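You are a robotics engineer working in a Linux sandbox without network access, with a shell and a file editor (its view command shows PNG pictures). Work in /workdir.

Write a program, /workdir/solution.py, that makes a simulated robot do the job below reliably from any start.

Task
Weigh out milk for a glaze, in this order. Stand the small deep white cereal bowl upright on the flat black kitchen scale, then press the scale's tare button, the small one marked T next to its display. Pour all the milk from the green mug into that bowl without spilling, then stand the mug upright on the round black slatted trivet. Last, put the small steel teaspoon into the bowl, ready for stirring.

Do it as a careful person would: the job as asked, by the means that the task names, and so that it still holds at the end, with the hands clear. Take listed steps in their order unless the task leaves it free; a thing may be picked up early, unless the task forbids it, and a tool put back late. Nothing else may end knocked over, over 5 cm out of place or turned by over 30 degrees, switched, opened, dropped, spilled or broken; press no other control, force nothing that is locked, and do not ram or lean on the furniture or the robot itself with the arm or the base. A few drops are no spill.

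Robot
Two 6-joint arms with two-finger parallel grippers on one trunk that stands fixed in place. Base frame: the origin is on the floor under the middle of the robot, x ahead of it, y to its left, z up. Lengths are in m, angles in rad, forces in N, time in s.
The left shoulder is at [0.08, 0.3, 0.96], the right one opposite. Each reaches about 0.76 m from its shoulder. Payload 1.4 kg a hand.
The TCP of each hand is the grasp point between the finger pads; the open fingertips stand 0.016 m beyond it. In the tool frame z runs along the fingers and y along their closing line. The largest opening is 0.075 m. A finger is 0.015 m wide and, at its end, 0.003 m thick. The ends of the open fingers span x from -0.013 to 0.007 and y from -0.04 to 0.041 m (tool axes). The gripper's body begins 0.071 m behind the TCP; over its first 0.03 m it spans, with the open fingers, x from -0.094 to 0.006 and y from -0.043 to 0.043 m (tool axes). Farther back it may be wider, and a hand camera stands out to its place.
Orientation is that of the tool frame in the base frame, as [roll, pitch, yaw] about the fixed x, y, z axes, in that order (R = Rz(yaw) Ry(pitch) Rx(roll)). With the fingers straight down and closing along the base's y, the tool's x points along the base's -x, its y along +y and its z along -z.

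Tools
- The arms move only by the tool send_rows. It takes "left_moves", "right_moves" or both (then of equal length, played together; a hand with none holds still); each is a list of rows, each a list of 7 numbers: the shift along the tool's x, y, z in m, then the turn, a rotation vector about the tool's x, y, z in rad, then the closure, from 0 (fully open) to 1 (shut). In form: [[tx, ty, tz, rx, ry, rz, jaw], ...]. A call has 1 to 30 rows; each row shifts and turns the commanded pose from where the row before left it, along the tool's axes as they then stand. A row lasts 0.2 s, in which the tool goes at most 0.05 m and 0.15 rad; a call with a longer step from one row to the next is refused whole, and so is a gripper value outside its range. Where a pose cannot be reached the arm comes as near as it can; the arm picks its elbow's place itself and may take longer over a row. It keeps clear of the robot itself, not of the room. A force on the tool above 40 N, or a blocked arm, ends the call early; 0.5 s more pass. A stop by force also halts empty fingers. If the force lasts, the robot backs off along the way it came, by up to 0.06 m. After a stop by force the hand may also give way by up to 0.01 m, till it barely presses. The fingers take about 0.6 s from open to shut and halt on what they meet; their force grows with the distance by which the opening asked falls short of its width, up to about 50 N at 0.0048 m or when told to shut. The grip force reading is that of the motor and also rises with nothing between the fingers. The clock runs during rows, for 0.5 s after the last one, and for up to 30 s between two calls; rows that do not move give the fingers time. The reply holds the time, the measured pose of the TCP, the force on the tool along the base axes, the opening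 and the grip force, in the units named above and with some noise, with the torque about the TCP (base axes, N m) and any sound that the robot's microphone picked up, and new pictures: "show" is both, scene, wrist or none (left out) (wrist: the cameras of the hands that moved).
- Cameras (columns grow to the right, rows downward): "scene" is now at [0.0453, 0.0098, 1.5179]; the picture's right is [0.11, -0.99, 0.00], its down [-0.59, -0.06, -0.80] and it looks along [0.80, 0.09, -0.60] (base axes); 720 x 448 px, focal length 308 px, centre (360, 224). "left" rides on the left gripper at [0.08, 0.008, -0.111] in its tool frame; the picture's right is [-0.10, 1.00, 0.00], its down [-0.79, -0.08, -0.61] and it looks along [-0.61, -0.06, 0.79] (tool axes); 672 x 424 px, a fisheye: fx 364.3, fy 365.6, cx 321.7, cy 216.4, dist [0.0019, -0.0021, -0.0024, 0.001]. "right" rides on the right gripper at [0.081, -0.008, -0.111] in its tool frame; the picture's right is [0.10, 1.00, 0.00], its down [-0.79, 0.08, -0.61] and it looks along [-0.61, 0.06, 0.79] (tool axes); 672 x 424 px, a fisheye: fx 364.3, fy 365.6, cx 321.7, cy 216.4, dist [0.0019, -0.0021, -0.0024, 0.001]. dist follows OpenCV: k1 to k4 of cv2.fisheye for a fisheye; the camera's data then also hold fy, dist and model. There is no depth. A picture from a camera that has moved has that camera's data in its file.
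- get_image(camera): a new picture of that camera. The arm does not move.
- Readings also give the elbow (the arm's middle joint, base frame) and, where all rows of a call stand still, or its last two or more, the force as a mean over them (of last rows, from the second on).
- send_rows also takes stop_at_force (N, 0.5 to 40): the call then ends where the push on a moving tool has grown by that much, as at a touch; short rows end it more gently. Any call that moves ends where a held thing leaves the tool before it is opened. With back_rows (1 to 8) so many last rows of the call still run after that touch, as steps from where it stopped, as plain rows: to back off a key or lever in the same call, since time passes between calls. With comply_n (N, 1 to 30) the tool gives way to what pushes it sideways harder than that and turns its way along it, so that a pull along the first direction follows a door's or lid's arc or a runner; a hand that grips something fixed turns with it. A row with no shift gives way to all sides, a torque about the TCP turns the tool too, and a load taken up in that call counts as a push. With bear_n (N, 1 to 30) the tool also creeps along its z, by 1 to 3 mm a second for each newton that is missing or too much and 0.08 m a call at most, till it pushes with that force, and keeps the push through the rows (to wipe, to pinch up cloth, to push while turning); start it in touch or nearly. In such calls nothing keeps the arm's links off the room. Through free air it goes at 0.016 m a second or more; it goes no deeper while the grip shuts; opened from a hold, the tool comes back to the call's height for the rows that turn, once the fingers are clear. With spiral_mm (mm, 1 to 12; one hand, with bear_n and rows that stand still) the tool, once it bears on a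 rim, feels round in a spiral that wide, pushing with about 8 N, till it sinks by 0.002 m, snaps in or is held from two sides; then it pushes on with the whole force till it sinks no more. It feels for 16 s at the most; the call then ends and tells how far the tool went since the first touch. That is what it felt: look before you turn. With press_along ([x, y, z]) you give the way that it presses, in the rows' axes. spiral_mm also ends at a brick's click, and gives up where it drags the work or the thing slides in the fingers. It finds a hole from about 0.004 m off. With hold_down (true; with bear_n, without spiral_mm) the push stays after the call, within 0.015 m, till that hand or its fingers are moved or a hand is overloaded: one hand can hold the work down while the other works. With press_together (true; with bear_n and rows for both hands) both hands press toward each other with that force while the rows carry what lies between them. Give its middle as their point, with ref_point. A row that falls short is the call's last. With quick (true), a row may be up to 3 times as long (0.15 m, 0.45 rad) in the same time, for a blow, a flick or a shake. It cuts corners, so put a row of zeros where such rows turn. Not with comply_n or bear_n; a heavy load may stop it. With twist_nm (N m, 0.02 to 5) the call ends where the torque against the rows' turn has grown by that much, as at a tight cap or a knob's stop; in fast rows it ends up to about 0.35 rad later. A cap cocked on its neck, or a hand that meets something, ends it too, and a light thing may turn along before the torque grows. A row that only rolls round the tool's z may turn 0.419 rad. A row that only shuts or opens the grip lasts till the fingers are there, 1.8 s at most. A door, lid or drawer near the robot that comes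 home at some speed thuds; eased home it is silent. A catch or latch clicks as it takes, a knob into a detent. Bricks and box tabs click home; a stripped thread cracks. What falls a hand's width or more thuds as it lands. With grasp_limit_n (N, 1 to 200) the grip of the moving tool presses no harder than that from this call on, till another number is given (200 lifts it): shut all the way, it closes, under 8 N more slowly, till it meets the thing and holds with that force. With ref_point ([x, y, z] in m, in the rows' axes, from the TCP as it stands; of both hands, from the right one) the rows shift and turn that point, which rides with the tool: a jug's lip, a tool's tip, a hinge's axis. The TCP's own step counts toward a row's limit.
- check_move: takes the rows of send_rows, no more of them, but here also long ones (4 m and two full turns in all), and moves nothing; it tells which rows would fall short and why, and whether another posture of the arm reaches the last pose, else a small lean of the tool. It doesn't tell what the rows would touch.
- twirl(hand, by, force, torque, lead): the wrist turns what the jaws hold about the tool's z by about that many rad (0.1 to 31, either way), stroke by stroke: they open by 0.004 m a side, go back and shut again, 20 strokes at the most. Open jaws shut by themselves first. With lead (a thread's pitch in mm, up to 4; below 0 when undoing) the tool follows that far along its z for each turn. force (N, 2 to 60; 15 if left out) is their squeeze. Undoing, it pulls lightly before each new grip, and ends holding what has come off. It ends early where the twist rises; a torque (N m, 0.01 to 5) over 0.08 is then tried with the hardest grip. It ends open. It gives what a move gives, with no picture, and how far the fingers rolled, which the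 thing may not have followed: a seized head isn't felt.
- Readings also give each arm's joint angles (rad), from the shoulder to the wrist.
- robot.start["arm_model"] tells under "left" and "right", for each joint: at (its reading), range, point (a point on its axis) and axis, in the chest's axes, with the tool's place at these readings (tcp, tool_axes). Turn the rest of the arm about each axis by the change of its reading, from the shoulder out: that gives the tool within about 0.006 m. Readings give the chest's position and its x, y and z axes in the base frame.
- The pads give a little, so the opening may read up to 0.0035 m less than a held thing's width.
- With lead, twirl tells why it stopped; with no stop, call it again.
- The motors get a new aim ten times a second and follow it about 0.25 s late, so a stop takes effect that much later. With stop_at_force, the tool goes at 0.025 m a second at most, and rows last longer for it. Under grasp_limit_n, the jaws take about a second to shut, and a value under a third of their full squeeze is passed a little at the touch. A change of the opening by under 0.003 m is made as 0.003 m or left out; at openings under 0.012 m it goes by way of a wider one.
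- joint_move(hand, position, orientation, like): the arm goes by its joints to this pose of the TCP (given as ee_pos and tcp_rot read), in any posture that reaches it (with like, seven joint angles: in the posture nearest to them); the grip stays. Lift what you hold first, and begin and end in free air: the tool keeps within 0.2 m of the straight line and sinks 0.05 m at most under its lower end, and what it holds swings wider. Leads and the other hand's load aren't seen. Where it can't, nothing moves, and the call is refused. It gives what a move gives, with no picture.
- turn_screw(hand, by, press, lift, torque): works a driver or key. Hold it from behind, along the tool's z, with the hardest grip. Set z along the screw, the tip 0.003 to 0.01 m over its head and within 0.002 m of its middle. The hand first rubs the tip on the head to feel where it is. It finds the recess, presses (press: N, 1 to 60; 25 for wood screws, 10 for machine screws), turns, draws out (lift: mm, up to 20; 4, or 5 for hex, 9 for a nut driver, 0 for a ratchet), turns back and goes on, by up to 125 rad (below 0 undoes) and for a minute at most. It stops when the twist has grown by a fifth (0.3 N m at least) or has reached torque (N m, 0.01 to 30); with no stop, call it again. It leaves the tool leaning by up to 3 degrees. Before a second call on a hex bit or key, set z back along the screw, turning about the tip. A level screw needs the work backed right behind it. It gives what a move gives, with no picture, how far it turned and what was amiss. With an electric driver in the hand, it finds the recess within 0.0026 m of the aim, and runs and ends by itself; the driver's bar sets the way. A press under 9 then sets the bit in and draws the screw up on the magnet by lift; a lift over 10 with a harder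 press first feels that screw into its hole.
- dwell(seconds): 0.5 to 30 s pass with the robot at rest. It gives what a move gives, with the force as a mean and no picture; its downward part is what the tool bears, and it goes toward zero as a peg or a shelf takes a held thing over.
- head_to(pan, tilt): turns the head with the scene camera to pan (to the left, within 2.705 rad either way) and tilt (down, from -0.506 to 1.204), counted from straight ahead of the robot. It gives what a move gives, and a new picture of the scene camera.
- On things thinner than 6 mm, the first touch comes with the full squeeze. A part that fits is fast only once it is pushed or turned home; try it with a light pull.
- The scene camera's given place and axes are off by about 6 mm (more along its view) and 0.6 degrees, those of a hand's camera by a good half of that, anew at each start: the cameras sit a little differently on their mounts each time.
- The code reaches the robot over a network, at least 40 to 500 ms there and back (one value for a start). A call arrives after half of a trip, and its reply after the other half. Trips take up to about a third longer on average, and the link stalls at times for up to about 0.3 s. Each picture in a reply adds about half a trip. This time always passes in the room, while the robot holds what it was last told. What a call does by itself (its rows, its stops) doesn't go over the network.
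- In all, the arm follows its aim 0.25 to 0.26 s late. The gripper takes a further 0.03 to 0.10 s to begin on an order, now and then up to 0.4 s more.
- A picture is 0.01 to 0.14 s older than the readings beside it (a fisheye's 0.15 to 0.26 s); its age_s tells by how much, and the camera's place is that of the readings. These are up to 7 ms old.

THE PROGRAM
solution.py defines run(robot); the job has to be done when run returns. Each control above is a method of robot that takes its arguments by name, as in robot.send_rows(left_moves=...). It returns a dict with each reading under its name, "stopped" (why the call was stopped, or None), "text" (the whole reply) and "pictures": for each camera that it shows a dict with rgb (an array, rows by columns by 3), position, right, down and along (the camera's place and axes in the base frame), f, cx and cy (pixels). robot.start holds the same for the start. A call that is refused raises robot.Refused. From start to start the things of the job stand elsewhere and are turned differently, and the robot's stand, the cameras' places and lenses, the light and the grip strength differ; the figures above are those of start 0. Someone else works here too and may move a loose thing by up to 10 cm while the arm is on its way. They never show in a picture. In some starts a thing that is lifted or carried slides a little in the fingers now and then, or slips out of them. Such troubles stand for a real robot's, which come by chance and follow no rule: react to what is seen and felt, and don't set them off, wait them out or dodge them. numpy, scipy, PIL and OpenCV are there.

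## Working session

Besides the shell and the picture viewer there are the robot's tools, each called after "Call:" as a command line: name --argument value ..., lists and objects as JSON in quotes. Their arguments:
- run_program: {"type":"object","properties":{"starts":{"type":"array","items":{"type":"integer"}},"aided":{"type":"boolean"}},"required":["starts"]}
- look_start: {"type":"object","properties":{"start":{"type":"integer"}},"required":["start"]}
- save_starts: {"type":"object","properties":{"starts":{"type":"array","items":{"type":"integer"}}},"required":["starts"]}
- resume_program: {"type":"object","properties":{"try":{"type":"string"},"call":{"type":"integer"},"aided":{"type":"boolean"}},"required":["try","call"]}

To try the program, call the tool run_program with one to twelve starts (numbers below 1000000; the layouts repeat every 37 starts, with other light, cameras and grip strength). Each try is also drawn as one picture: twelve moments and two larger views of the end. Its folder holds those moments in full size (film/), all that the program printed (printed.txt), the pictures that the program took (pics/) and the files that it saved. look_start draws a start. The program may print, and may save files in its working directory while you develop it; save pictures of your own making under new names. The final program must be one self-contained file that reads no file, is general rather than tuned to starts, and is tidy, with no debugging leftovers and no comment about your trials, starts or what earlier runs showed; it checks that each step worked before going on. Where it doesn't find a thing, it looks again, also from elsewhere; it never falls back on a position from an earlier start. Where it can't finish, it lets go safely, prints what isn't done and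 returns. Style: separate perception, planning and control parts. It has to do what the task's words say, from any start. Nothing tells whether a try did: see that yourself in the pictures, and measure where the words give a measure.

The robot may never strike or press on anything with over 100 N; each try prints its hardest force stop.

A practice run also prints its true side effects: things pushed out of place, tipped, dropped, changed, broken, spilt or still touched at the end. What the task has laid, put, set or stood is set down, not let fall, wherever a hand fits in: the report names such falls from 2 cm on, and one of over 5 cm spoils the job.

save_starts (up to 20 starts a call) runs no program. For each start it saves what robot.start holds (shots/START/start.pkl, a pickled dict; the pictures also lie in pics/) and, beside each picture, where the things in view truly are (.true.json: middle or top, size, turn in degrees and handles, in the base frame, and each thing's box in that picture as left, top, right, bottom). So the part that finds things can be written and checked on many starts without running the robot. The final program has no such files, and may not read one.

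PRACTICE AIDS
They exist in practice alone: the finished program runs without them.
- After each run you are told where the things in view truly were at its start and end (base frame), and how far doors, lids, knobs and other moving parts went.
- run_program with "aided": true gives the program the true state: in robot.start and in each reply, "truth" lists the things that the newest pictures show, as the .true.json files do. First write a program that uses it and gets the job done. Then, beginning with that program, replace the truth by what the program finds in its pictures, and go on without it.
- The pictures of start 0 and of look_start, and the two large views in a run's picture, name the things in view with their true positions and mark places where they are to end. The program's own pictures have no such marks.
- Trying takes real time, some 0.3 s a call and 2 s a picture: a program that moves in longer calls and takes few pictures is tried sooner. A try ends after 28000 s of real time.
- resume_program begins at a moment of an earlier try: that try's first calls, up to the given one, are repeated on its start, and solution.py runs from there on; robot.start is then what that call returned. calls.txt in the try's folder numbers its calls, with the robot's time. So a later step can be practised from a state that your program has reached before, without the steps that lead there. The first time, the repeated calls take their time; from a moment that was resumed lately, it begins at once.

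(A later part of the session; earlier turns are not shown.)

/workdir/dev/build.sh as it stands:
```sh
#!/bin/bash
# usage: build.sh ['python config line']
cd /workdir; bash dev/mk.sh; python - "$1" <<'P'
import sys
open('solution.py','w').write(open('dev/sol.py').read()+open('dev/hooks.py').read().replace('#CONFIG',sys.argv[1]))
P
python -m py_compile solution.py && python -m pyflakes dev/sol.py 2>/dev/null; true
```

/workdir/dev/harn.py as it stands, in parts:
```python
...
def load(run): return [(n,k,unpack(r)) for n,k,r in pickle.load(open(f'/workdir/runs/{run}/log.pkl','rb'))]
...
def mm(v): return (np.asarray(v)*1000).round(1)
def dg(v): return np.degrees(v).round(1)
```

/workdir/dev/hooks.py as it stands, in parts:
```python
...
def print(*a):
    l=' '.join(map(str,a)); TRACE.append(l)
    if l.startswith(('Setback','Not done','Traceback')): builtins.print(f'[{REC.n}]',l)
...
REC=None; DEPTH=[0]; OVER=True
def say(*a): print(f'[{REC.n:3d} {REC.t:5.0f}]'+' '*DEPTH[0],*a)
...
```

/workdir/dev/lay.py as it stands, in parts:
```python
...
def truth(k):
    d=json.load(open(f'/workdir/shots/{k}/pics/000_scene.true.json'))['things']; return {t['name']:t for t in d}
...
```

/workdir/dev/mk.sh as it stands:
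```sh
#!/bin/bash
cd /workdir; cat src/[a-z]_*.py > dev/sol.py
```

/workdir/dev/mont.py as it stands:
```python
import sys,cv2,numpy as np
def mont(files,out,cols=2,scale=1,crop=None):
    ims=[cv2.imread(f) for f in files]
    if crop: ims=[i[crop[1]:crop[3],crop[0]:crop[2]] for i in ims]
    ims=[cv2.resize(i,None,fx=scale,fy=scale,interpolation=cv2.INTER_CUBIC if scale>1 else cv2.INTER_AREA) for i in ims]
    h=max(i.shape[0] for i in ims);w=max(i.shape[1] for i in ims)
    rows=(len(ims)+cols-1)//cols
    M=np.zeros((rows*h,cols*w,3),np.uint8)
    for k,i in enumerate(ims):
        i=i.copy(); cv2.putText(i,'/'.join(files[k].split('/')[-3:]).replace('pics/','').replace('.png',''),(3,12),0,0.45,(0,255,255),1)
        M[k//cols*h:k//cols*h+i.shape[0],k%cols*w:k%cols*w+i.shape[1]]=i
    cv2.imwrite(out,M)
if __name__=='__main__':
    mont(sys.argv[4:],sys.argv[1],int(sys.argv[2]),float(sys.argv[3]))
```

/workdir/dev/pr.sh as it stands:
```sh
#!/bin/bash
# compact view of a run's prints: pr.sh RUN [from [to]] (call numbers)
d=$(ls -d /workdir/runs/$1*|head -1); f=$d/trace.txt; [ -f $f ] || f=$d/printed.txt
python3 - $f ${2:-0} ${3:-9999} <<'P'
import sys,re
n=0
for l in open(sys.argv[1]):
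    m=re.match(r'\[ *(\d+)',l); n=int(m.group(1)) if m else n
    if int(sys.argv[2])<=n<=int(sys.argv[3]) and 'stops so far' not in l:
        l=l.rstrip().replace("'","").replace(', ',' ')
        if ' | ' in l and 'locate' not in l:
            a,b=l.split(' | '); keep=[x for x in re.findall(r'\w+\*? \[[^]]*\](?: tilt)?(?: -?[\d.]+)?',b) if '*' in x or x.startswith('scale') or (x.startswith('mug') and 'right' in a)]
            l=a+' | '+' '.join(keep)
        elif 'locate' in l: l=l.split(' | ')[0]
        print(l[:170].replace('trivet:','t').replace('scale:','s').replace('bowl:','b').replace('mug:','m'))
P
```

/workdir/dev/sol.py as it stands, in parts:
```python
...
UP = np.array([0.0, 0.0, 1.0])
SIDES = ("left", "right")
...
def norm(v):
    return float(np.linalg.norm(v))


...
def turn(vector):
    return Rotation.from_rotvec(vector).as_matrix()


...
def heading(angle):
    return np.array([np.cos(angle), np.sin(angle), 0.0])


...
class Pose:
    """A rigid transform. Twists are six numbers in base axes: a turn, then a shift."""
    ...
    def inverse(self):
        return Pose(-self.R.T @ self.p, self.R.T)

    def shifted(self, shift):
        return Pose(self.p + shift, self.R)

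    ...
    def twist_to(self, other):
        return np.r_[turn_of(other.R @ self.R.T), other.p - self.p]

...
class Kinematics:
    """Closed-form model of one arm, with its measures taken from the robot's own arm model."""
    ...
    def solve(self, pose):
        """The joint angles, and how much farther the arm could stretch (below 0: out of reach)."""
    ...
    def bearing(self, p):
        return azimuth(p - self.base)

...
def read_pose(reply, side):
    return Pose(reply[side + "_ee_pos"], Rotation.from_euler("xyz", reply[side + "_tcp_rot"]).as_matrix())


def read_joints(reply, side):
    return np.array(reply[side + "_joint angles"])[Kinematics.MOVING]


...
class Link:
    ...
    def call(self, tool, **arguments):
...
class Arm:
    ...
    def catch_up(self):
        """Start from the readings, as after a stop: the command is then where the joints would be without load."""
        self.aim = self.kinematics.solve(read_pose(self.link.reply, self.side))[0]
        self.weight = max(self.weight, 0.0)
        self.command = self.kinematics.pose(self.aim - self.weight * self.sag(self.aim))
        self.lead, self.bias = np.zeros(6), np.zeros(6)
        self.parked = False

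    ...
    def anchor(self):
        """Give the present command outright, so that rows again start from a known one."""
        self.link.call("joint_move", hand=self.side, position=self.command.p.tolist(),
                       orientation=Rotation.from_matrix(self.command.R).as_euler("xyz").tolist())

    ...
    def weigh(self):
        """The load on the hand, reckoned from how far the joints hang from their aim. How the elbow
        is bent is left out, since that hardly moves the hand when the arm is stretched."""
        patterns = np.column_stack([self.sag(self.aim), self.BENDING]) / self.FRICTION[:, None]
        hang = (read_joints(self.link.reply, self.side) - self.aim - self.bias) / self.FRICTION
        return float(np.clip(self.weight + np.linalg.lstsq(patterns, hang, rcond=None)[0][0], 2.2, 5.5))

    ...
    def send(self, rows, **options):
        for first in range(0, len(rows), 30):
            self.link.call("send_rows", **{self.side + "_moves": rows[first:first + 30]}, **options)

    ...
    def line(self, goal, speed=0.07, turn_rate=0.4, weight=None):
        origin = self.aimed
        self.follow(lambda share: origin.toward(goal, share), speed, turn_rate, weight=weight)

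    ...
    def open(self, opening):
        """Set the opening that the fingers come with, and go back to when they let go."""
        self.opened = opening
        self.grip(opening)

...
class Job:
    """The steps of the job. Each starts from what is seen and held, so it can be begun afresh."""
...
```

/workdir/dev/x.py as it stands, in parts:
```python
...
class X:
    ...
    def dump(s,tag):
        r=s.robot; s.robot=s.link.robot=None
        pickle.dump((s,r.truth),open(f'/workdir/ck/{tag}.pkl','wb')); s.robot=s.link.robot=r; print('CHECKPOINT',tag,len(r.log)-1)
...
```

```bash
cd /workdir; dev/pr.sh 033_start32 30 135
```

```text
[ 33    55] survey bowl scale
[ 34    56]  scene {s 0.79 t 0.98 b 0.94 m 0.82} | scale [3.3 -11.2] -0.4
[ 34    56] ===== press_tare
[ 34    56] plan_press left pitch 50.0 (0.0s)
[ 34    56] view left scale 55 0 -60 [0.0 -0.086 0.018]
[ 36    60]  left {s 0.99 b 1.0} hand [-1.1 0.4 -0.2] 0.3 | scale [3.2 -11.2] -0.5
[ 39    67] left {s 1.0 b 1.0} hand [-1.2 -2.6 0.6] 0.1 | scale [3.6 -11.2] -0.5
[ 45    74] left {s 0.91 b 1.0} hand [-0.3 -0.6 -0.1] 0.1 | scale [3.6 -11.2] -0.5
[ 49    80] lag left [3.0 -2.4 16.6] [-0.0 -1.4 -0.2 -0.6 -0.4 0.0] lead [-0.2 2.0 1.7 2.8 0.5 -0.8]
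[ 50    81] lag left [3.0 -3.1 15.6] [-0.0 -1.4 0.1 -0.8 -0.8 0.0] lead [-0.2 1.9 1.7 2.8 0.5 -0.8]
[ 51    82] lag left [2.5 -3.7 14.5] [-0.1 -1.5 0.4 -1.2 -1.3 0.3] lead [-0.2 1.9 1.7 2.8 0.5 -0.8]
[ 52    84] lag left [1.4 -3.9 12.4] [-0.3 -1.3 0.3 -1.0 -1.8 1.0] lead [-0.1 1.9 1.7 2.8 0.5 -0.8]
[ 53    87] lag left [-13.2 8.5 -24.1] [0.1 0.8 1.6 2.7 0.6 0.2] lead [0.1 0.0 1.4 2.7 0.8 -0.1]
[ 53    87] view left scale 68 0 0 [0.0 -0.086 0.018]
[ 55    90]  left {s 0.99 t 0.65 b 1.0 m 0.78} hand [-0.4 -2.4 -0.2] 0.7 | scale [3.8 -11.0] -0.6
[ 55    90] display_width 0.78 (0.0s)
Setback: the scale does not show zero.
[ 57    95] recover
[ 57    95]  survey
[ 58    96]   scene {s 0.8 t 0.98 b 0.94 m 0.69} | scale [3.7 -11.1] -0.6
[ 58    96] ===== press_tare
[ 58    96] plan_press left pitch 50.0 (0.0s)
[ 58    96] view left scale 55 0 -60 [0.0 -0.086 0.018]
[ 60    99]  left {s 1.0 b 1.0} hand [-0.5 0.9 -0.0] 0.0 | scale [3.7 -11.2] -0.6
[ 63   106] left {s 1.0 b 1.0} hand [-0.3 -0.2 -0.3] 0.1 | scale [3.7 -11.1] -0.6
[ 67   110] left {s 0.85 b 1.0} hand [-0.7 -0.6 0.2] 0.1 | scale [3.7 -11.2] -0.5
[ 70   115] lag left [6.0 -4.1 15.6] [-0.1 -0.8 -0.7 -1.1 -0.6 0.1] lead [-0.2 1.3 0.8 0.8 0.7 -0.2]
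[ 71   116] lag left [5.9 -5.0 14.9] [-0.1 -0.9 -0.2 -1.8 -0.7 0.2] lead [-0.2 1.3 0.8 0.8 0.7 -0.2]
[ 72   118] lag left [4.2 -5.1 11.9] [-0.2 -0.9 0.1 -1.7 -1.3 1.1] lead [-0.1 1.2 0.8 0.8 0.7 -0.2]
[ 73   119] lag left [1.7 -4.3 8.8] [-0.2 -0.9 0.2 -1.0 -1.7 1.6] lead [-0.1 1.2 0.8 0.8 0.7 -0.2]
      #74> heard: click
[ 74   122] lag left [-5.8 5.8 -13.0] [-0.3 0.4 1.0 1.2 0.1 0.3] lead [0.1 -0.5 0.8 1.4 0.7 0.4]
[ 74   122] view left scale 68 0 0 [0.0 -0.086 0.018]
[ 76   126]  left {s 0.99 t 0.59 b 1.0 m 0.58} hand [-0.5 -2.1 -0.6] 0.7 | scale [3.8 -11.5] -0.6
[ 76   126] display_width 0.48000000000000004 (0.0s)
[ 79   131] ===== pour_milk
[ 79   131] survey bowl mug
[ 80   132]  scene {s 0.82 t 0.98 b 0.94 m 0.26} | scale [3.7 -11.7] -0.7
[ 80   132]  locate mug True [602.7 -50.6 880.0] 175.6 0.78
[ 80   132] take_mug
[ 80   132]  find_handle right
[ 80   132]   view right mug 45 30 -75
[ 82   138]    right {s 0.83 b 1.0 m 0.79} hand [0.9 -22.0 -17.2] 6.9 | scale [3.4 -11.8] -0.7 mug [0.2 -11.8] -78.4
[ 82   138]   view right mug 45 -30 75
[ 85   146]    right {t 0.86 b 1.0 m 0.88} hand [-1.5 2.2 1.5] 2.2 | scale [2.3 -15.1] -0.9 mug [-1.7 -14.7] -78.4
[ 85   146]   handle_yaw -107.3 max 19.3 at -106.0 (0.0s)
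[ 85   146]   handle_yaw -107.3 max 19.3 at -106.0 (0.0s)
[ 85   146]  reach_for right mug [57.0 0.0 51.0] 0.045
[ 89   154]   right {m 0.84} hand [-3.4 2.3 1.6] 0.1 | scale [2.2 -15.4] -0.9 mug [-1.8 -15.1] -1.3
[ 93   159]   right {m 0.74} hand [-0.4 -1.4 1.5] 0.2 | scale [1.6 -17.1] -1.1 mug [-3.1 -16.5] -1.3
[ 95   162]   -> pitch 35.0 off [0.2 -0.1 0.2] 0.3
[ 98   164]  locate mug True [597.9 -53.8 879.9] -107.3 0.86
[ 98   164]  lift right mug 3.7
[ 99   165]   grip 0.0 -> 12.5
[100   168]   true (2 0.91)
[100   168]   -> opening 12.5 weight 3.7
[100   168] ===== pour_milk
[101   168] right {m 0.84} hand [-0.0 0.0 -0.0] 0.0 | scale [1.5 -17.5] -1.1 mug* [-3.5 -13.5 0.4] tilt 1.1
[102   168] scene {m 0.92 s 0.8 b 0.94} | scale [1.5 -17.3] -1.1 mug* [-4.2 -16.4 1.3] tilt 0.7
[102   168] Pour margin 6.6 short 0.02 lip -90.0 ways [90.0 135.0] (0.5s)
      #103> stopped in row 10 (right hand): the arm was blocked; the commanded pose is now the measured one
Setback: send_rows was stopped: stopped in row 10 (right hand): the arm was blocked; the commanded pose is now the measured one.
[103   172] recover
[104   174]  withdraw left
      #109> stopped in row 6 (right hand): the force on the tool passed its limit at 40 N (the readings are from after the stop); the commanded pose is now the measured o
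Setback: send_rows was stopped: stopped in row 6 (right hand): the force on the tool passed its limit at 40 N (the readings are from after the stop); the commanded pose i
[109   181] recover
[110   182]  withdraw left
[115   190]  lag right [-7.4 -3.7 -1.9] [-0.0 1.4 -3.9 4.9 0.2 0.0] lead [-0.0 -0.8 0.6 0.5 -0.1 -0.2]
[116   190]  survey
[117   192]   scene {m 0.56 s 0.8 b 0.94} | scale [1.9 -16.1] -1.0 mug* [3.9 -17.0 3.9] tilt 6.4
[117   192] ===== pour_milk
[118   192] right {m 0.93 s 0.93} hand [-2.3 1.6 -3.9] 1.0 | scale [3.0 -13.2] -0.8 mug* [3.3 -13.5 -1.1] tilt 6.9
[119   192] scene {m 0.94 s 0.83 b 0.94} | scale [3.0 -13.0] -0.8 mug* [2.8 -13.8 -1.1] tilt 7.1
[119   192] Pour margin 13.4 short 0.03 lip -90.0 ways [90.0 135.0] (0.5s)
[120   194] lag right [9.3 3.6 21.1] [-0.0 -0.2 -1.7 -2.1 -0.1 0.0] lead [-0.2 0.8 -0.6 -0.5 -0.3 -0.3]
[121   194] right {m 0.96} hand [-0.0 0.0 -0.0] 0.0 | scale [3.0 -13.1] -0.8 mug* [9.4 -14.6 12.7] tilt 2.7
[122   194] scene {m 0.53 s 0.8 b 0.94} | scale [3.0 -13.1] -0.8 mug* [10.2 -14.7 11.3] tilt 2.6
      #123> stopped in row 9 (right hand): the arm was blocked; the commanded pose is now the measured one
Setback: send_rows was stopped: stopped in row 9 (right hand): the arm was blocked; the commanded pose is now the measured one.
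[123   198] recover
[124   199]  withdraw left
[129   206]  lag right [-0.4 -0.7 -17.3] [-0.0 0.7 1.8 -0.8 0.0 0.0] lead [-0.1 -0.8 -0.6 0.5 -0.2 -0.2]
[130   207]  survey
[131   208]   scene {s 0.82 b 0.93} | scale [3.0 -13.1] -0.8 mug* [1.3 -19.3 -5.7] tilt 22.5
[131   208] ===== pour_milk
[132   208] right {m 0.91 s 0.94} hand [-0.8 1.6 1.5] 0.1 | scale [3.1 -12.9] -0.8 mug* [1.0 -15.0 -0.2] tilt 21.9
[133   208] scene {s 0.83 b 0.93} | scale [3.1 -12.9] -0.8 mug* [1.0 -15.0 -0.2] tilt 21.8
[133   208] Pour margin 12.2 short 0.03 lip -90.0 ways [90.0 135.0] (0.5s)
[135   211] right {m 0.95} hand [0.0 0.0 -0.0] 0.0 | scale [3.1 -12.9] -0.8 mug* [5.4 -15.4 -2.4] tilt 1.1
```

View /workdir/runs/033_start32/film.png

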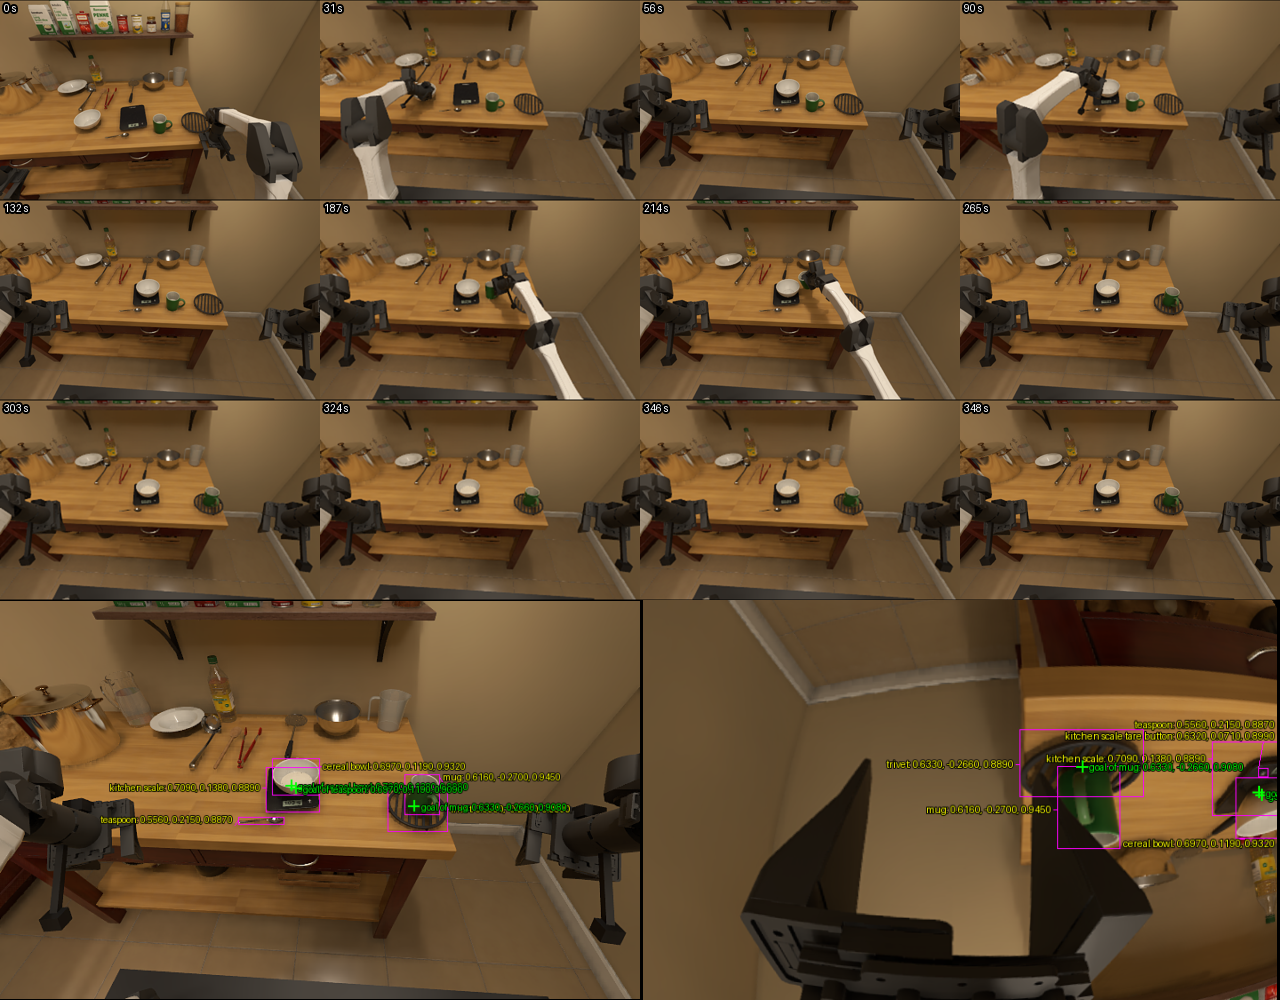

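```bash
cd /workdir/dev && cat t_block.py | head -30; cat t_j.py; python hold.py 033_start32 right mug 99 131 | cut -c1-150; python t_j.py 033_start32 right 99 125; cd ..; python dev/mont.py /tmp/m.png 2 1.0 runs/033_start32/ov_039.jpg runs/033_start32/ov_045.jpg runs/033_start32/ov_175.jpg runs/033_start14/ov_160.jpg
```

```text
from harn import *
import sys,glob,os
rows=[]
for f in sorted(glob.glob('/workdir/runs/*/log.pkl')):
    try: L=pickle.load(open(f,'rb'))
    except Exception as e: continue
    if L[0][2].get('t',0)>0: known={'left':False,'right':False}
    else: known={'left':True,'right':True}
    try: cmd={s:read_pose(L[0][2],s) for s in SIDES}
    except Exception: continue
    last=dict(cmd); 
    for i,(n,k,r) in enumerate(L):
        if 'left_ee_pos' not in r: continue
        for side in SIDES:
            c0=cmd[side]
            if n=='joint_move' and k['hand']==side: cmd[side]=Pose(k['position'],Rotation.from_euler('xyz',k['orientation']).as_matrix()); known[side]=True
            for row in k.get(side+'_moves',[]): cmd[side]=cmd[side]@Pose(row[:3],turn(row[3:6]))
            P=read_pose(r,side)
            if n=='send_rows' and side+'_moves' in k and known[side]:
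                d=cmd[side].p-c0.p
                rows.append((f.split('/')[-2],i,side,len(k[side+'_moves']),norm(d),(P.p-last[side].p)@d/(norm(d)+1e-9),norm(c0.p-last[side].p),norm(cmd[side].p-P.p),norm(cmd[side].twist_to(P)[:3]),(r.get('stopped') or '')[:70],r[side+'_opening']))
            last[side]=P
        if r.get('stopped'): cmd={s:read_pose(r,s) for s in SIDES}; known={s:False for s in SIDES}
pickle.dump(rows,open('/tmp/block.pkl','wb'))
print(len(rows))
f=lambda r:print(r[0],r[1],r[2],'rows',r[3],'cmd %.0f moved %.0f lag0 %.0f lag1 %.0f rot %.1f'%(*(1000*np.array(r[4:8])),np.degrees(r[8])),'open %.1f'%(r[10]*1000),r[9])
for r in rows:
    if 'blocked' in r[9]: f(r)
print('--- largest lags')
for r in sorted([r for r in rows if not r[9]],key=lambda r:-r[7])[:12]: f(r)
from harn import *
import sys,glob
L=pickle.load(open(glob.glob(f'/workdir/runs/{sys.argv[1]}*')[0]+'/log.pkl','rb')); side=sys.argv[2]
K=Kinematics(L[0][2],side); print('straight',dg(K.straight),dg(K.limits).tolist(),K.upper,K.fore,K.link,K.wrist,K.base,K.offset)
cmd=read_pose(L[0][2],side)
for i,(n,k,r) in enumerate(L):
    if n=='joint_move' and k['hand']==side: cmd=Pose(k['position'],Rotation.from_euler('xyz',k['orientation']).as_matrix())
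    for row in k.get(side+'_moves',[]): cmd=cmd@Pose(row[:3],turn(row[3:6]))
    if int(sys.argv[3])<=i<=int(sys.argv[4]) and n=='send_rows' and side+'_moves' in k:
        q,s=K.solve(cmd); print(i,len(k[side+'_moves']),r['t'],'cmd',dg(q),'slack',mm(s),'read-cmd',dg(read_joints(r,side)-q),mm(read_pose(r,side).p-cmd.p),r[side+'_wrist_force'],r['stopped'] and 'STOP')
    if r.get('stopped'): cmd=read_pose(r,side)
99 send 2 165.4 [587 -86 948] pitch 32.5 12.5 49  [0.599, -0.054, 0.929] -106.0 tilt 2 foot 0.879 in hand [-2  0 39]
100 send 9 167.8 [590 -86 982] pitch 32.6 12.5 50  [0.601, -0.054, 0.96] -106.0 tilt 2 foot 0.91 in hand [ 0  0 41]
103 send 10 172.4 [679 -49 963] pitch 34.2 12.5 50  [0.708, -0.034, 0.932] -147.0 tilt 5 foot 0.879 in hand [ 7 -2 45]
104 send 0 173.5 [678 -49 964] pitch 34.2 12.5 50  [0.708, -0.034, 0.932] -147.0 tilt 5 foot 0.88 in hand [ 8 -3 45]
105 send 0 176.1 [678 -49 964] pitch 34.2 12.5 50  [0.708, -0.034, 0.932] -147.0 tilt 5 foot 0.88 in hand [ 8 -3 45]
106 send 0 177.3 [678 -49 964] pitch 34.2 12.5 49  [0.708, -0.034, 0.932] -147.0 tilt 5 foot 0.88 in hand [ 8 -3 45]
107 join 0 178.1 [678 -49 964] pitch 34.1 12.5 50  [0.708, -0.034, 0.933] -147.0 tilt 5 foot 0.88 in hand [ 8 -3 44]
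108 send 0 179.1 [679 -49 964] pitch 34.1 12.5 50  [0.708, -0.034, 0.933] -147.0 tilt 5 foot 0.88 in hand [ 8 -3 44]
109 send 6 181.2 [668 -53 986] pitch 35.9 12.5 50  [0.686, -0.042, 0.934] -147.0 tilt 8 foot 0.878 in hand [30  0 47]
110 send 0 182.2 [664 -54 970] pitch 38.4 12.5 50  [0.686, -0.042, 0.934] -147.0 tilt 9 foot 0.878 in hand [13 -1 42]
111 send 0 184.8 [663 -54 970] pitch 38.5 12.5 50  [0.686, -0.042, 0.934] -147.0 tilt 9 foot 0.878 in hand [12 -1 42]
112 send 0 186.0 [663 -54 970] pitch 38.5 12.5 49  [0.686, -0.042, 0.934] -147.0 tilt 9 foot 0.878 in hand [12 -1 42]
113 join 0 186.8 [663 -54 970] pitch 38.5 12.5 50  [0.686, -0.042, 0.934] -147.0 tilt 9 foot 0.878 in hand [12 -1 42]
114 send 0 187.8 [663 -54 970] pitch 38.5 12.5 49  [0.686, -0.042, 0.934] -147.0 tilt 9 foot 0.878 in hand [12 -1 42]
115 send 6 189.7 [ 648  -61 1009] pitch 38.4 12.5 49  [0.67, -0.049, 0.964] -147.0 tilt 10 foot 0.907 in hand [20  0 47]
116 join 0 190.5 [ 655  -58 1007] pitch 36.7 12.5 49  [0.683, -0.044, 0.979] -147.0 tilt 6 foot 0.926 in hand [ 4 -2 41]
117 head 0 191.6 [ 656  -58 1009] pitch 36.3 12.5 50  [0.682, -0.044, 0.974] -147.0 tilt 7 foot 0.919 in hand [11 -1 44]
120 send 6 194.5 [ 704  -42 1002] pitch 25.3 12.5 50  [0.728, -0.026, 0.956] -146.0 tilt 3 foot 0.905 in hand [29  3 46]
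123 send 9 197.9 [674 -25 987] pitch 32.7 12.5 50  [0.704, -0.012, 0.953] -145.0 tilt 22 foot 0.889 in hand [ 8  7 46]
124 send 0 198.9 [674 -25 987] pitch 32.7 12.5 49  [0.704, -0.012, 0.953] -145.0 tilt 22 foot 0.889 in hand [ 8  7 46]
125 send 0 201.5 [673 -25 986] pitch 32.7 12.5 49  [0.704, -0.012, 0.953] -145.0 tilt 22 foot 0.889 in hand [ 8  6 45]
126 send 0 202.7 [673 -25 986] pitch 32.7 12.5 50  [0.704, -0.012, 0.953] -145.0 tilt 22 foot 0.888 in hand [ 7  6 45]
127 join 0 203.5 [673 -25 986] pitch 32.8 12.5 49  [0.704, -0.012, 0.952] -145.0 tilt 22 foot 0.888 in hand [ 8  7 46]
128 send 0 204.5 [673 -25 985] pitch 32.8 12.5 49  [0.704, -0.012, 0.952] -145.0 tilt 22 foot 0.888 in hand [ 8  7 46]
129 send 6 206.3 [665 -30 994] pitch 34.4 12.5 49  [0.696, -0.017, 0.957] -145.0 tilt 23 foot 0.892 in hand [ 9  7 48]
130 join 0 207.2 [662 -32 998] pitch 34.6 12.5 50  [0.693, -0.018, 0.962] -145.0 tilt 23 foot 0.896 in hand [ 8  8 48]
131 head 0 208.2 [662 -32 998] pitch 34.6 12.5 49  [0.693, -0.018, 0.962] -145.0 tilt 23 foot 0.897 in hand [ 8  8 48]
straight 13.8 [[-148.0, 173.0], [-88.0, 118.0], [2.0, 175.0], [-88.0, 88.0], [2.0, 178.0], [-118.0, 118.0]] 0.26399382568537466 0.2522401435140727 0.07395444000000004 [-0.04397489  0.         -0.16635269] [ 0.0599 -0.3001  0.96  ] 0.020000000000000004
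99 2 165.4 cmd [ 12.2  44.   64.3  33.6  42.9 -49. ] slack 49.4 read-cmd [-0.2 -0.7  0.6  0.   0.  -0.1] [-1.  -2.3  2.4] [-7.3, -0.9, 0.0] None
100 9 167.8 cmd [ 12.2  42.1  55.   39.   40.4 -49.3] slack 33.1 read-cmd [-0.1  1.5  1.6  2.4  3.1  0.1] [ -4.8  -9.9 -33.4] [-2.9, -0.2, -5.7] None
103 10 172.4 cmd [20.3 58.8 27.5 25.2 78.5 -9.7] slack 3.7 read-cmd [-0.4  1.   6.5  6.   0.4 -0.3] [-21.5 -14.1 -80.4] [-12.2, -4.4, -7.7] STOP
109 6 181.2 cmd [ 19.8  62.7  20.1  41.3  78.7 -10.2] slack 0.8 read-cmd [ 0.  -1.9  5.4 -0.9  0.1  0.2] [ -6.8  -1.8 -14.6] [10.9, 4.1, 2.2] STOP
115 6 189.7 cmd [ 19.9  58.8  22.1  46.2  78.8 -10.2] slack 1.4 read-cmd [-0.  -1.8  3.7  0.2  0.3  0.1] [-6.9 -3.8 -6.6] [-8.7, -3.2, -5.6] None
120 6 194.5 cmd [ 19.4  60.4  27.5  21.1  77.  -10.8] slack 3.7 read-cmd [0.1 1.5 0.4 5.  0.8 0.3] [ -9.2  -3.3 -39. ] [-13.2, -4.1, -6.5] None
123 9 197.9 cmd [ 27.5  56.1  28.1  22.2  97.2 -25.9] slack 4.0 read-cmd [-0.2  3.7  3.   9.8 -1.2  0.9] [-18.7  -8.9 -99.9] [0.4, 0.6, -0.8] STOP
```

View /tmp/m.png

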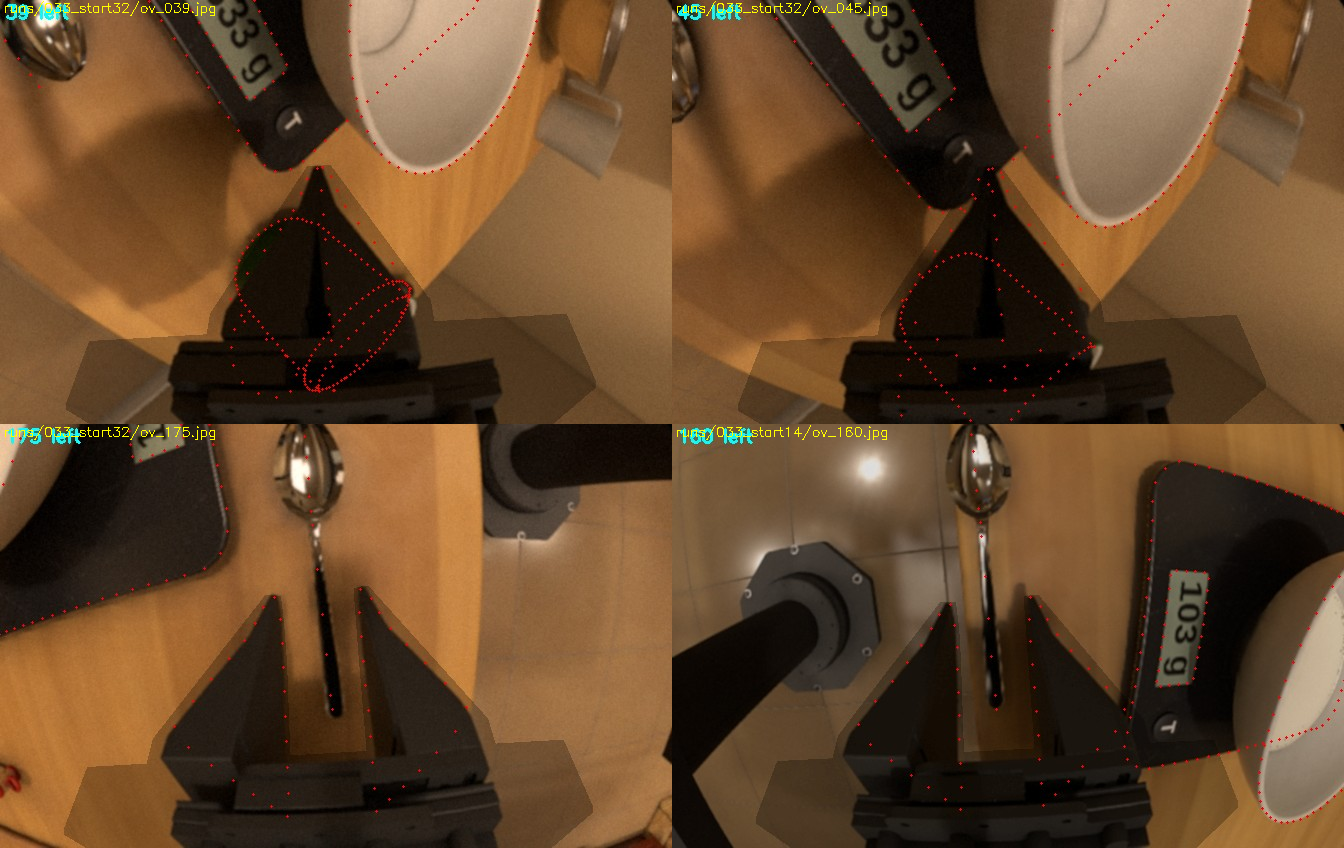

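```bash
cd /workdir/dev && cat > t_block2.py <<'P'
from harn import *
import sys,glob,os
out=[]
for f in sorted(glob.glob('/workdir/runs/0[123]*/log.pkl')):
    try: L=pickle.load(open(f,'rb'))
    except Exception as e: continue
    if L[0][2].get('t',0)>0 or 'arm_model' not in L[0][2]: continue
    known={'left':True,'right':True}; K={s:Kinematics(L[0][2],s) for s in SIDES}
    cmd={s:read_pose(L[0][2],s) for s in SIDES}; last=dict(cmd); t0=0; lastq={}
    for i,(n,k,r) in enumerate(L):
        if 'left_ee_pos' not in r: continue
        for side in SIDES:
            c0=cmd[side]; path=[c0]
            if n=='joint_move' and k['hand']==side: cmd[side]=Pose(k['position'],Rotation.from_euler('xyz',k['orientation']).as_matrix()); known[side]=True
            for row in k.get(side+'_moves',[]): cmd[side]=cmd[side]@Pose(row[:3],turn(row[3:6])); path.append(cmd[side])
            P=read_pose(r,side)
            if n=='send_rows' and side+'_moves' in k and (known[side] or r.get('stopped')):
                q=K[side].solve(cmd[side])[0]; nr=len(path)-1
                out.append(dict(run=f.split('/')[-2],i=i,side=side,n=nr,extra=r['t']-t0-0.2*nr,lag0=norm(c0.p-last[side].p),lag=norm(cmd[side].p-P.p),rot=norm(cmd[side].twist_to(P)[:3]),dq=read_joints(r,side)-q,q=q,
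                  steps=np.array([b.p-a.p for a,b in zip(path,path[1:])]),moved=P.p-last[side].p,stop=r.get('stopped') or '',known=known[side],F=r[side+'_wrist_force'],dq0=lastq[side]-K[side].solve(c0)[0] if lastq else 0))
            last[side]=P
        lastq={s:read_joints(r,s) for s in SIDES}
        t0=r['t']
        if r.get('stopped'): cmd={s:read_pose(r,s) for s in SIDES}; known={s:False for s in SIDES}
pickle.dump(out,open('/tmp/block2.pkl','wb'))
f=lambda d:print(d['run'],d['i'],d['side'][0],'n',d['n'],'extra %.1f lag0 %.0f lag %.0f rot %.1f'%(d['extra'],1e3*d['lag0'],1e3*d['lag'],dg(d['rot'])),dg(d['dq'])[1:5],'el',dg(d['q'][2]),'cmd',mm(d['steps'].sum(0)).astype(int),'last',mm(d['steps'][-1]).astype(int),'moved',mm(d['moved']).astype(int),d['stop'][11:18],'' if d['known'] else '?')
for d in out:
    if 'blocked' in d['stop']: f(d)
print()
for d in sorted([d for d in out if not d['stop']],key=lambda d:-d['lag'])[:25]: f(d)
P
python t_block2.py
```

```text
018_start30 82 r n 4 extra 1.2 lag0 54 lag 97 rot 15.3 [3.9 1.8 9.7 0.8] el 24.0 cmd [ 1  1 17] last [0 0 4] moved [ -8  -2 -23] row 4 ( 
018_start30 96 r n 8 extra 1.3 lag0 51 lag 63 rot 8.9 [ 3.8 -0.9  6.   0.8] el 45.4 cmd [-2  3  0] last [0 0 0] moved [  2  -3 -11] row 8 ( ?
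018_start30 109 r n 8 extra 2.0 lag0 32 lag 67 rot 10.1 [ 2.4  1.7  6.4 -0.2] el 45.8 cmd [-4  0 21] last [0 0 0] moved [  3  -5 -13] row 8 ( ?
028_start19 171 r n 3 extra 1.2 lag0 39 lag 92 rot 13.8 [ 3.4  2.1  8.3 -0.2] el 75.5 cmd [ 5 -1 25] last [1 0 0] moved [  9  -3 -27] row 3 ( 
028_start19 211 r n 3 extra 1.2 lag0 40 lag 98 rot 14.1 [ 3.8  2.3  7.9 -0.6] el 75.5 cmd [ 5 -1 27] last [1 0 0] moved [ 10  -3 -30] row 3 ( 
028_start19 255 r n 3 extra 1.1 lag0 34 lag 96 rot 13.7 [ 3.6  2.6  7.5 -0.5] el 76.1 cmd [ 5 -2 25] last [1 0 0] moved [ 10  -4 -37] row 3 ( 
028_start30 82 r n 8 extra 1.2 lag0 9 lag 63 rot 8.8 [2.  2.9 4.  0.5] el 36.4 cmd [11  5 52] last [1 0 6] moved [1 0 0] row 8 ( 
031_start7 124 r n 2 extra 1.0 lag0 70 lag 85 rot 13.3 [3.6 2.  7.8 0. ] el 68.9 cmd [0 0 1] last [0 0 0] moved [ -6  -4 -11] row 2 ( 
033_start32 103 r n 10 extra 2.6 lag0 35 lag 84 rot 13.4 [1.  6.5 6.  0.4] el 27.5 cmd [105  41  28] last [3 1 1] moved [ 88  37 -18] row 10  
033_start32 123 r n 9 extra 1.6 lag0 40 lag 102 rot 16.5 [ 3.7  3.   9.8 -1.2] el 28.1 cmd [-20  23  46] last [ 0  0 -1] moved [-30  17 -14] row 9 ( 

033_start32 52 l n 4 extra 0.7 lag0 84 lag 95 rot 15.6 [-5.1 -2.6 -7.7 -1.2] el 66.6 cmd [ -8   2 -10] last [-2  0 -2] moved [-1  0 -1]  
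033_start32 51 l n 4 extra 0.6 lag0 71 lag 84 rot 13.5 [-4.6 -2.2 -6.6 -1.1] el 66.2 cmd [ -7   2 -11] last [-1  0 -2] moved [ 0  0 -1]  
028_start30 102 r n 8 extra 1.5 lag0 50 lag 79 rot 11.5 [ 3.6  0.4  7.9 -0.5] el 47.6 cmd [-5 -2 15] last [0 0 0] moved [  0   0 -13]  
028_start30 96 r n 9 extra 1.4 lag0 73 lag 73 rot 11.1 [ 2.9  1.2  7.  -0.6] el 27.5 cmd [ 4 24 49] last [0 0 1] moved [ 7 27 48]  
033_start32 73 l n 4 extra 0.6 lag0 63 lag 73 rot 12.0 [-4.  -2.  -5.8 -1.3] el 65.7 cmd [ -7   2 -11] last [-1  0 -2] moved [-2  0 -2]  
028_start19 146 r n 8 extra 1.3 lag0 55 lag 73 rot 10.7 [ 3.   1.9  5.7 -0.3] el 38.7 cmd [-15  24  48] last [0 0 1] moved [-10  24  29]  
028_start30 93 r n 4 extra 2.1 lag0 66 lag 73 rot 10.4 [4.  0.3 6.1 0. ] el 27.8 cmd [-21  27  28] last [-2  4  1] moved [-19  28  21]  
028_start19 149 r n 9 extra 1.2 lag0 73 lag 71 rot 10.7 [ 3.4  0.8  6.6 -1.1] el 49.6 cmd [-17  19  21] last [0 0 0] moved [-12  21  22]  
018_start0 159 r n 10 extra 2.4 lag0 52 lag 71 rot 10.6 [ 3.6 -0.1  7.3 -0.9] el 44.4 cmd [-15  26  55] last [0 0 2] moved [-5 31 34]  
031_start7 100 r n 2 extra 0.6 lag0 70 lag 71 rot 10.7 [ 3.2  1.8  5.8 -0.1] el 75.6 cmd [0 0 1] last [0 0 1] moved [0 0 0]  
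028_start19 251 r n 3 extra 0.7 lag0 39 lag 71 rot 9.6 [ 2.8  2.1  4.7 -0.1] el 76.1 cmd [ 5 -2 25] last [1 0 0] moved [ 8 -6 -6]  
033_start32 50 l n 4 extra 0.6 lag0 58 lag 71 rot 11.1 [-3.9 -2.  -4.8 -0.9] el 65.8 cmd [ -7   2 -11] last [-1  0 -3] moved [0 0 0]  
033_start30 108 r n 9 extra 1.5 lag0 62 lag 71 rot 10.5 [ 3.9 -0.2  6.9 -1.3] el 38.4 cmd [-15  14   6] last [0 0 0] moved [-11  18  -3]  
033_start14 125 r n 9 extra 2.5 lag0 59 lag 71 rot 10.7 [ 3.7  0.2  7.  -1.1] el 47.5 cmd [-17  13  11] last [0 0 0] moved [-14  14   0]  
031_start7 73 r n 2 extra 0.5 lag0 70 lag 70 rot 10.8 [3.2 1.4 6.3 0. ] el 82.0 cmd [0 0 2] last [0 0 1] moved [1 0 2]  
031_start7 123 r n 9 extra 0.8 lag0 3 lag 70 rot 10.3 [3.4 1.7 5.1 0.1] el 69.0 cmd [11  5 85] last [1 0 6] moved [ 0  0 15]  
031_start7 101 r n 4 extra 0.5 lag0 71 lag 70 rot 10.6 [ 3.1  1.8  5.6 -0.1] el 75.6 cmd [0 0 0] last [0 0 0] moved [0 0 0]  
028_start19 152 r n 8 extra 1.3 lag0 71 lag 70 rot 10.6 [ 3.3  0.5  7.  -1. ] el 55.3 cmd [-1  2  1] last [0 0 0] moved [0 4 2]  
031_start7 72 r n 9 extra 0.7 lag0 3 lag 70 rot 10.7 [3.2 1.6 5.8 0.1] el 82.1 cmd [10  4 87] last [1 0 6] moved [ 0 -1 16]  
031_start7 102 r n 4 extra 0.6 lag0 70 lag 70 rot 10.6 [ 3.1  1.8  5.6 -0.1] el 75.6 cmd [0 0 0] last [0 0 0] moved [0 0 0]  
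031_start7 74 r n 4 extra 0.6 lag0 70 lag 70 rot 10.7 [3.2 1.4 6.2 0. ] el 82.0 cmd [0 0 0] last [0 0 0] moved [0 0 0]  
031_start7 103 r n 4 extra 0.6 lag0 70 lag 70 rot 10.5 [ 3.1  1.8  5.6 -0.1] el 75.6 cmd [0 0 0] last [0 0 0] moved [0 0 0]  
031_start7 99 r n 9 extra 0.7 lag0 2 lag 70 rot 10.5 [ 3.2  1.7  5.4 -0.1] el 75.7 cmd [11  5 87] last [1 0 6] moved [ 0 -1 17]  
031_start7 104 r n 4 extra 0.6 lag0 70 lag 70 rot 10.5 [ 3.1  1.8  5.6 -0.1] el 75.6 cmd [0 0 0] last [0 0 0] moved [0 0 0]  
033_start30 99 r n 9 extra 0.7 lag0 4 lag 69 rot 9.9 [ 3.2  1.9  4.9 -0.4] el 63.8 cmd [ 10   4 100] last [1 0 6] moved [ 0  0 30]  
```

```bash
cd /workdir && cat > dev/p_block.py <<'P'
def probe(self):
    arm=self.right; B=self.belief
    def tr(tag):
        t=REC.truth['mug']; H=read_pose(self.link.reply,'right'); q=read_joints(self.link.reply,'right')
        say(tag,'lag',mm(norm(arm.command.p-H.p)),'z',mm(H.p[2]),'el',dg(q[2]),'in hand',mm(H.inverse()@np.array(t['centre'])),'tilt',t['tilt'],'F',self.link.reply['right_wrist_force'])
    def raw(dz,n=2,hold=0):
        rows=[]
        for k in range(n):
            target=arm.command.shifted(dz/n*UP); step=arm.command.inverse()@target; arm.command=target
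            rows.append([*step.p.tolist(),0,0,0,arm.closure])
        arm.send(rows+[[0]*6+[arm.closure]]*hold)
    tr('start')
    P=arm.aimed; out=heading(arm.kinematics.bearing(P.p))
    home=P.shifted(0.07*UP+0.07*out)
    arm.line(home.shifted(-0.03*UP),weight=arm.weigh()); tr('far')
    for k in range(3):
      try:
        arm.line(home,weight=arm.weigh()); tr('up')
        self.link.call('dwell',seconds=0.5); tr('dwell')
        for dz in (0.001,0.001,-0.001,0.0005,-0.004,0.001,0.001,-0.004,0.001,0.001,-0.004,0.001,0.001,-0.004,0.001,0.001,-0.004,0.001,0.001,-0.004,-0.004,-0.004):
            raw(dz); tr(f'raw {dz}')
        arm.line(home.shifted(-0.03*UP)); tr('down')
      except Setback as e:
        say('STOP'); tr('after'); arm.catch_up(); arm.line(home.shifted(-0.03*UP)); tr('again'); arm.anchor(); tr('anchored')
Job.pour_milk=probe
UNTIL='pour_milk'; Job.TRIES=1; Job.recover=lambda s:None
RESUME='/workdir/runs/033_start32/ck_100_pour_milk.pkl'
P
dev/build.sh "$(cat dev/p_block.py)"
```

```text
(no output)
```

Call:
resume_program --try "033_start32" --call 100 --aided true

```text
start 32: the program ran to its end; ended at 252 s after 76 calls; force stops 0; side effects: mug is still touched; picture: runs/034_start32/film.png
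truly, at the start (base frame, m): cereal bowl middle [0.661, 0.403, 0.914], turned -57.0 degrees; kitchen scale middle [0.709, 0.138, 0.889], turned -82.0 degrees; kitchen scale tare button middle [0.632, 0.071, 0.899], slid to -0.0 (shut 0.0, open 0.002); mug middle [0.591, -0.053, 0.927], turned -104.0 degrees; trivet middle [0.633, -0.266, 0.889], turned -12.0 degrees; teaspoon middle [0.556, 0.215, 0.887], turned -87.0 degrees
truly, at the end (base frame, m): cereal bowl middle [0.697, 0.119, 0.932], turned -87.0 degrees; kitchen scale middle [0.709, 0.138, 0.889], turned -82.0 degrees; kitchen scale tare button middle [0.632, 0.071, 0.899], slid to -0.0 (shut 0.0, open 0.002); mug middle [0.608, -0.037, 0.991], turned -106.0 degrees; trivet middle [0.633, -0.266, 0.889], turned -12.0 degrees; teaspoon middle [0.556, 0.215, 0.887], turned -87.0 degrees; cutlery drawer middle [0.731, 0.099, 0.725], slid to 0.0 (shut 0.0, open 0.4)
truly, parts that move: kitchen scale tare button slides from 0 (shut) to 2 (open) mm: -0 at the start, -0 to -0 on the way, -0 at the end; cutlery drawer slides from 0 (shut) to 400 (open) mm: 0 at the start, 0 to 0 on the way, 0 at the end
[176   252] cpu 0
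```

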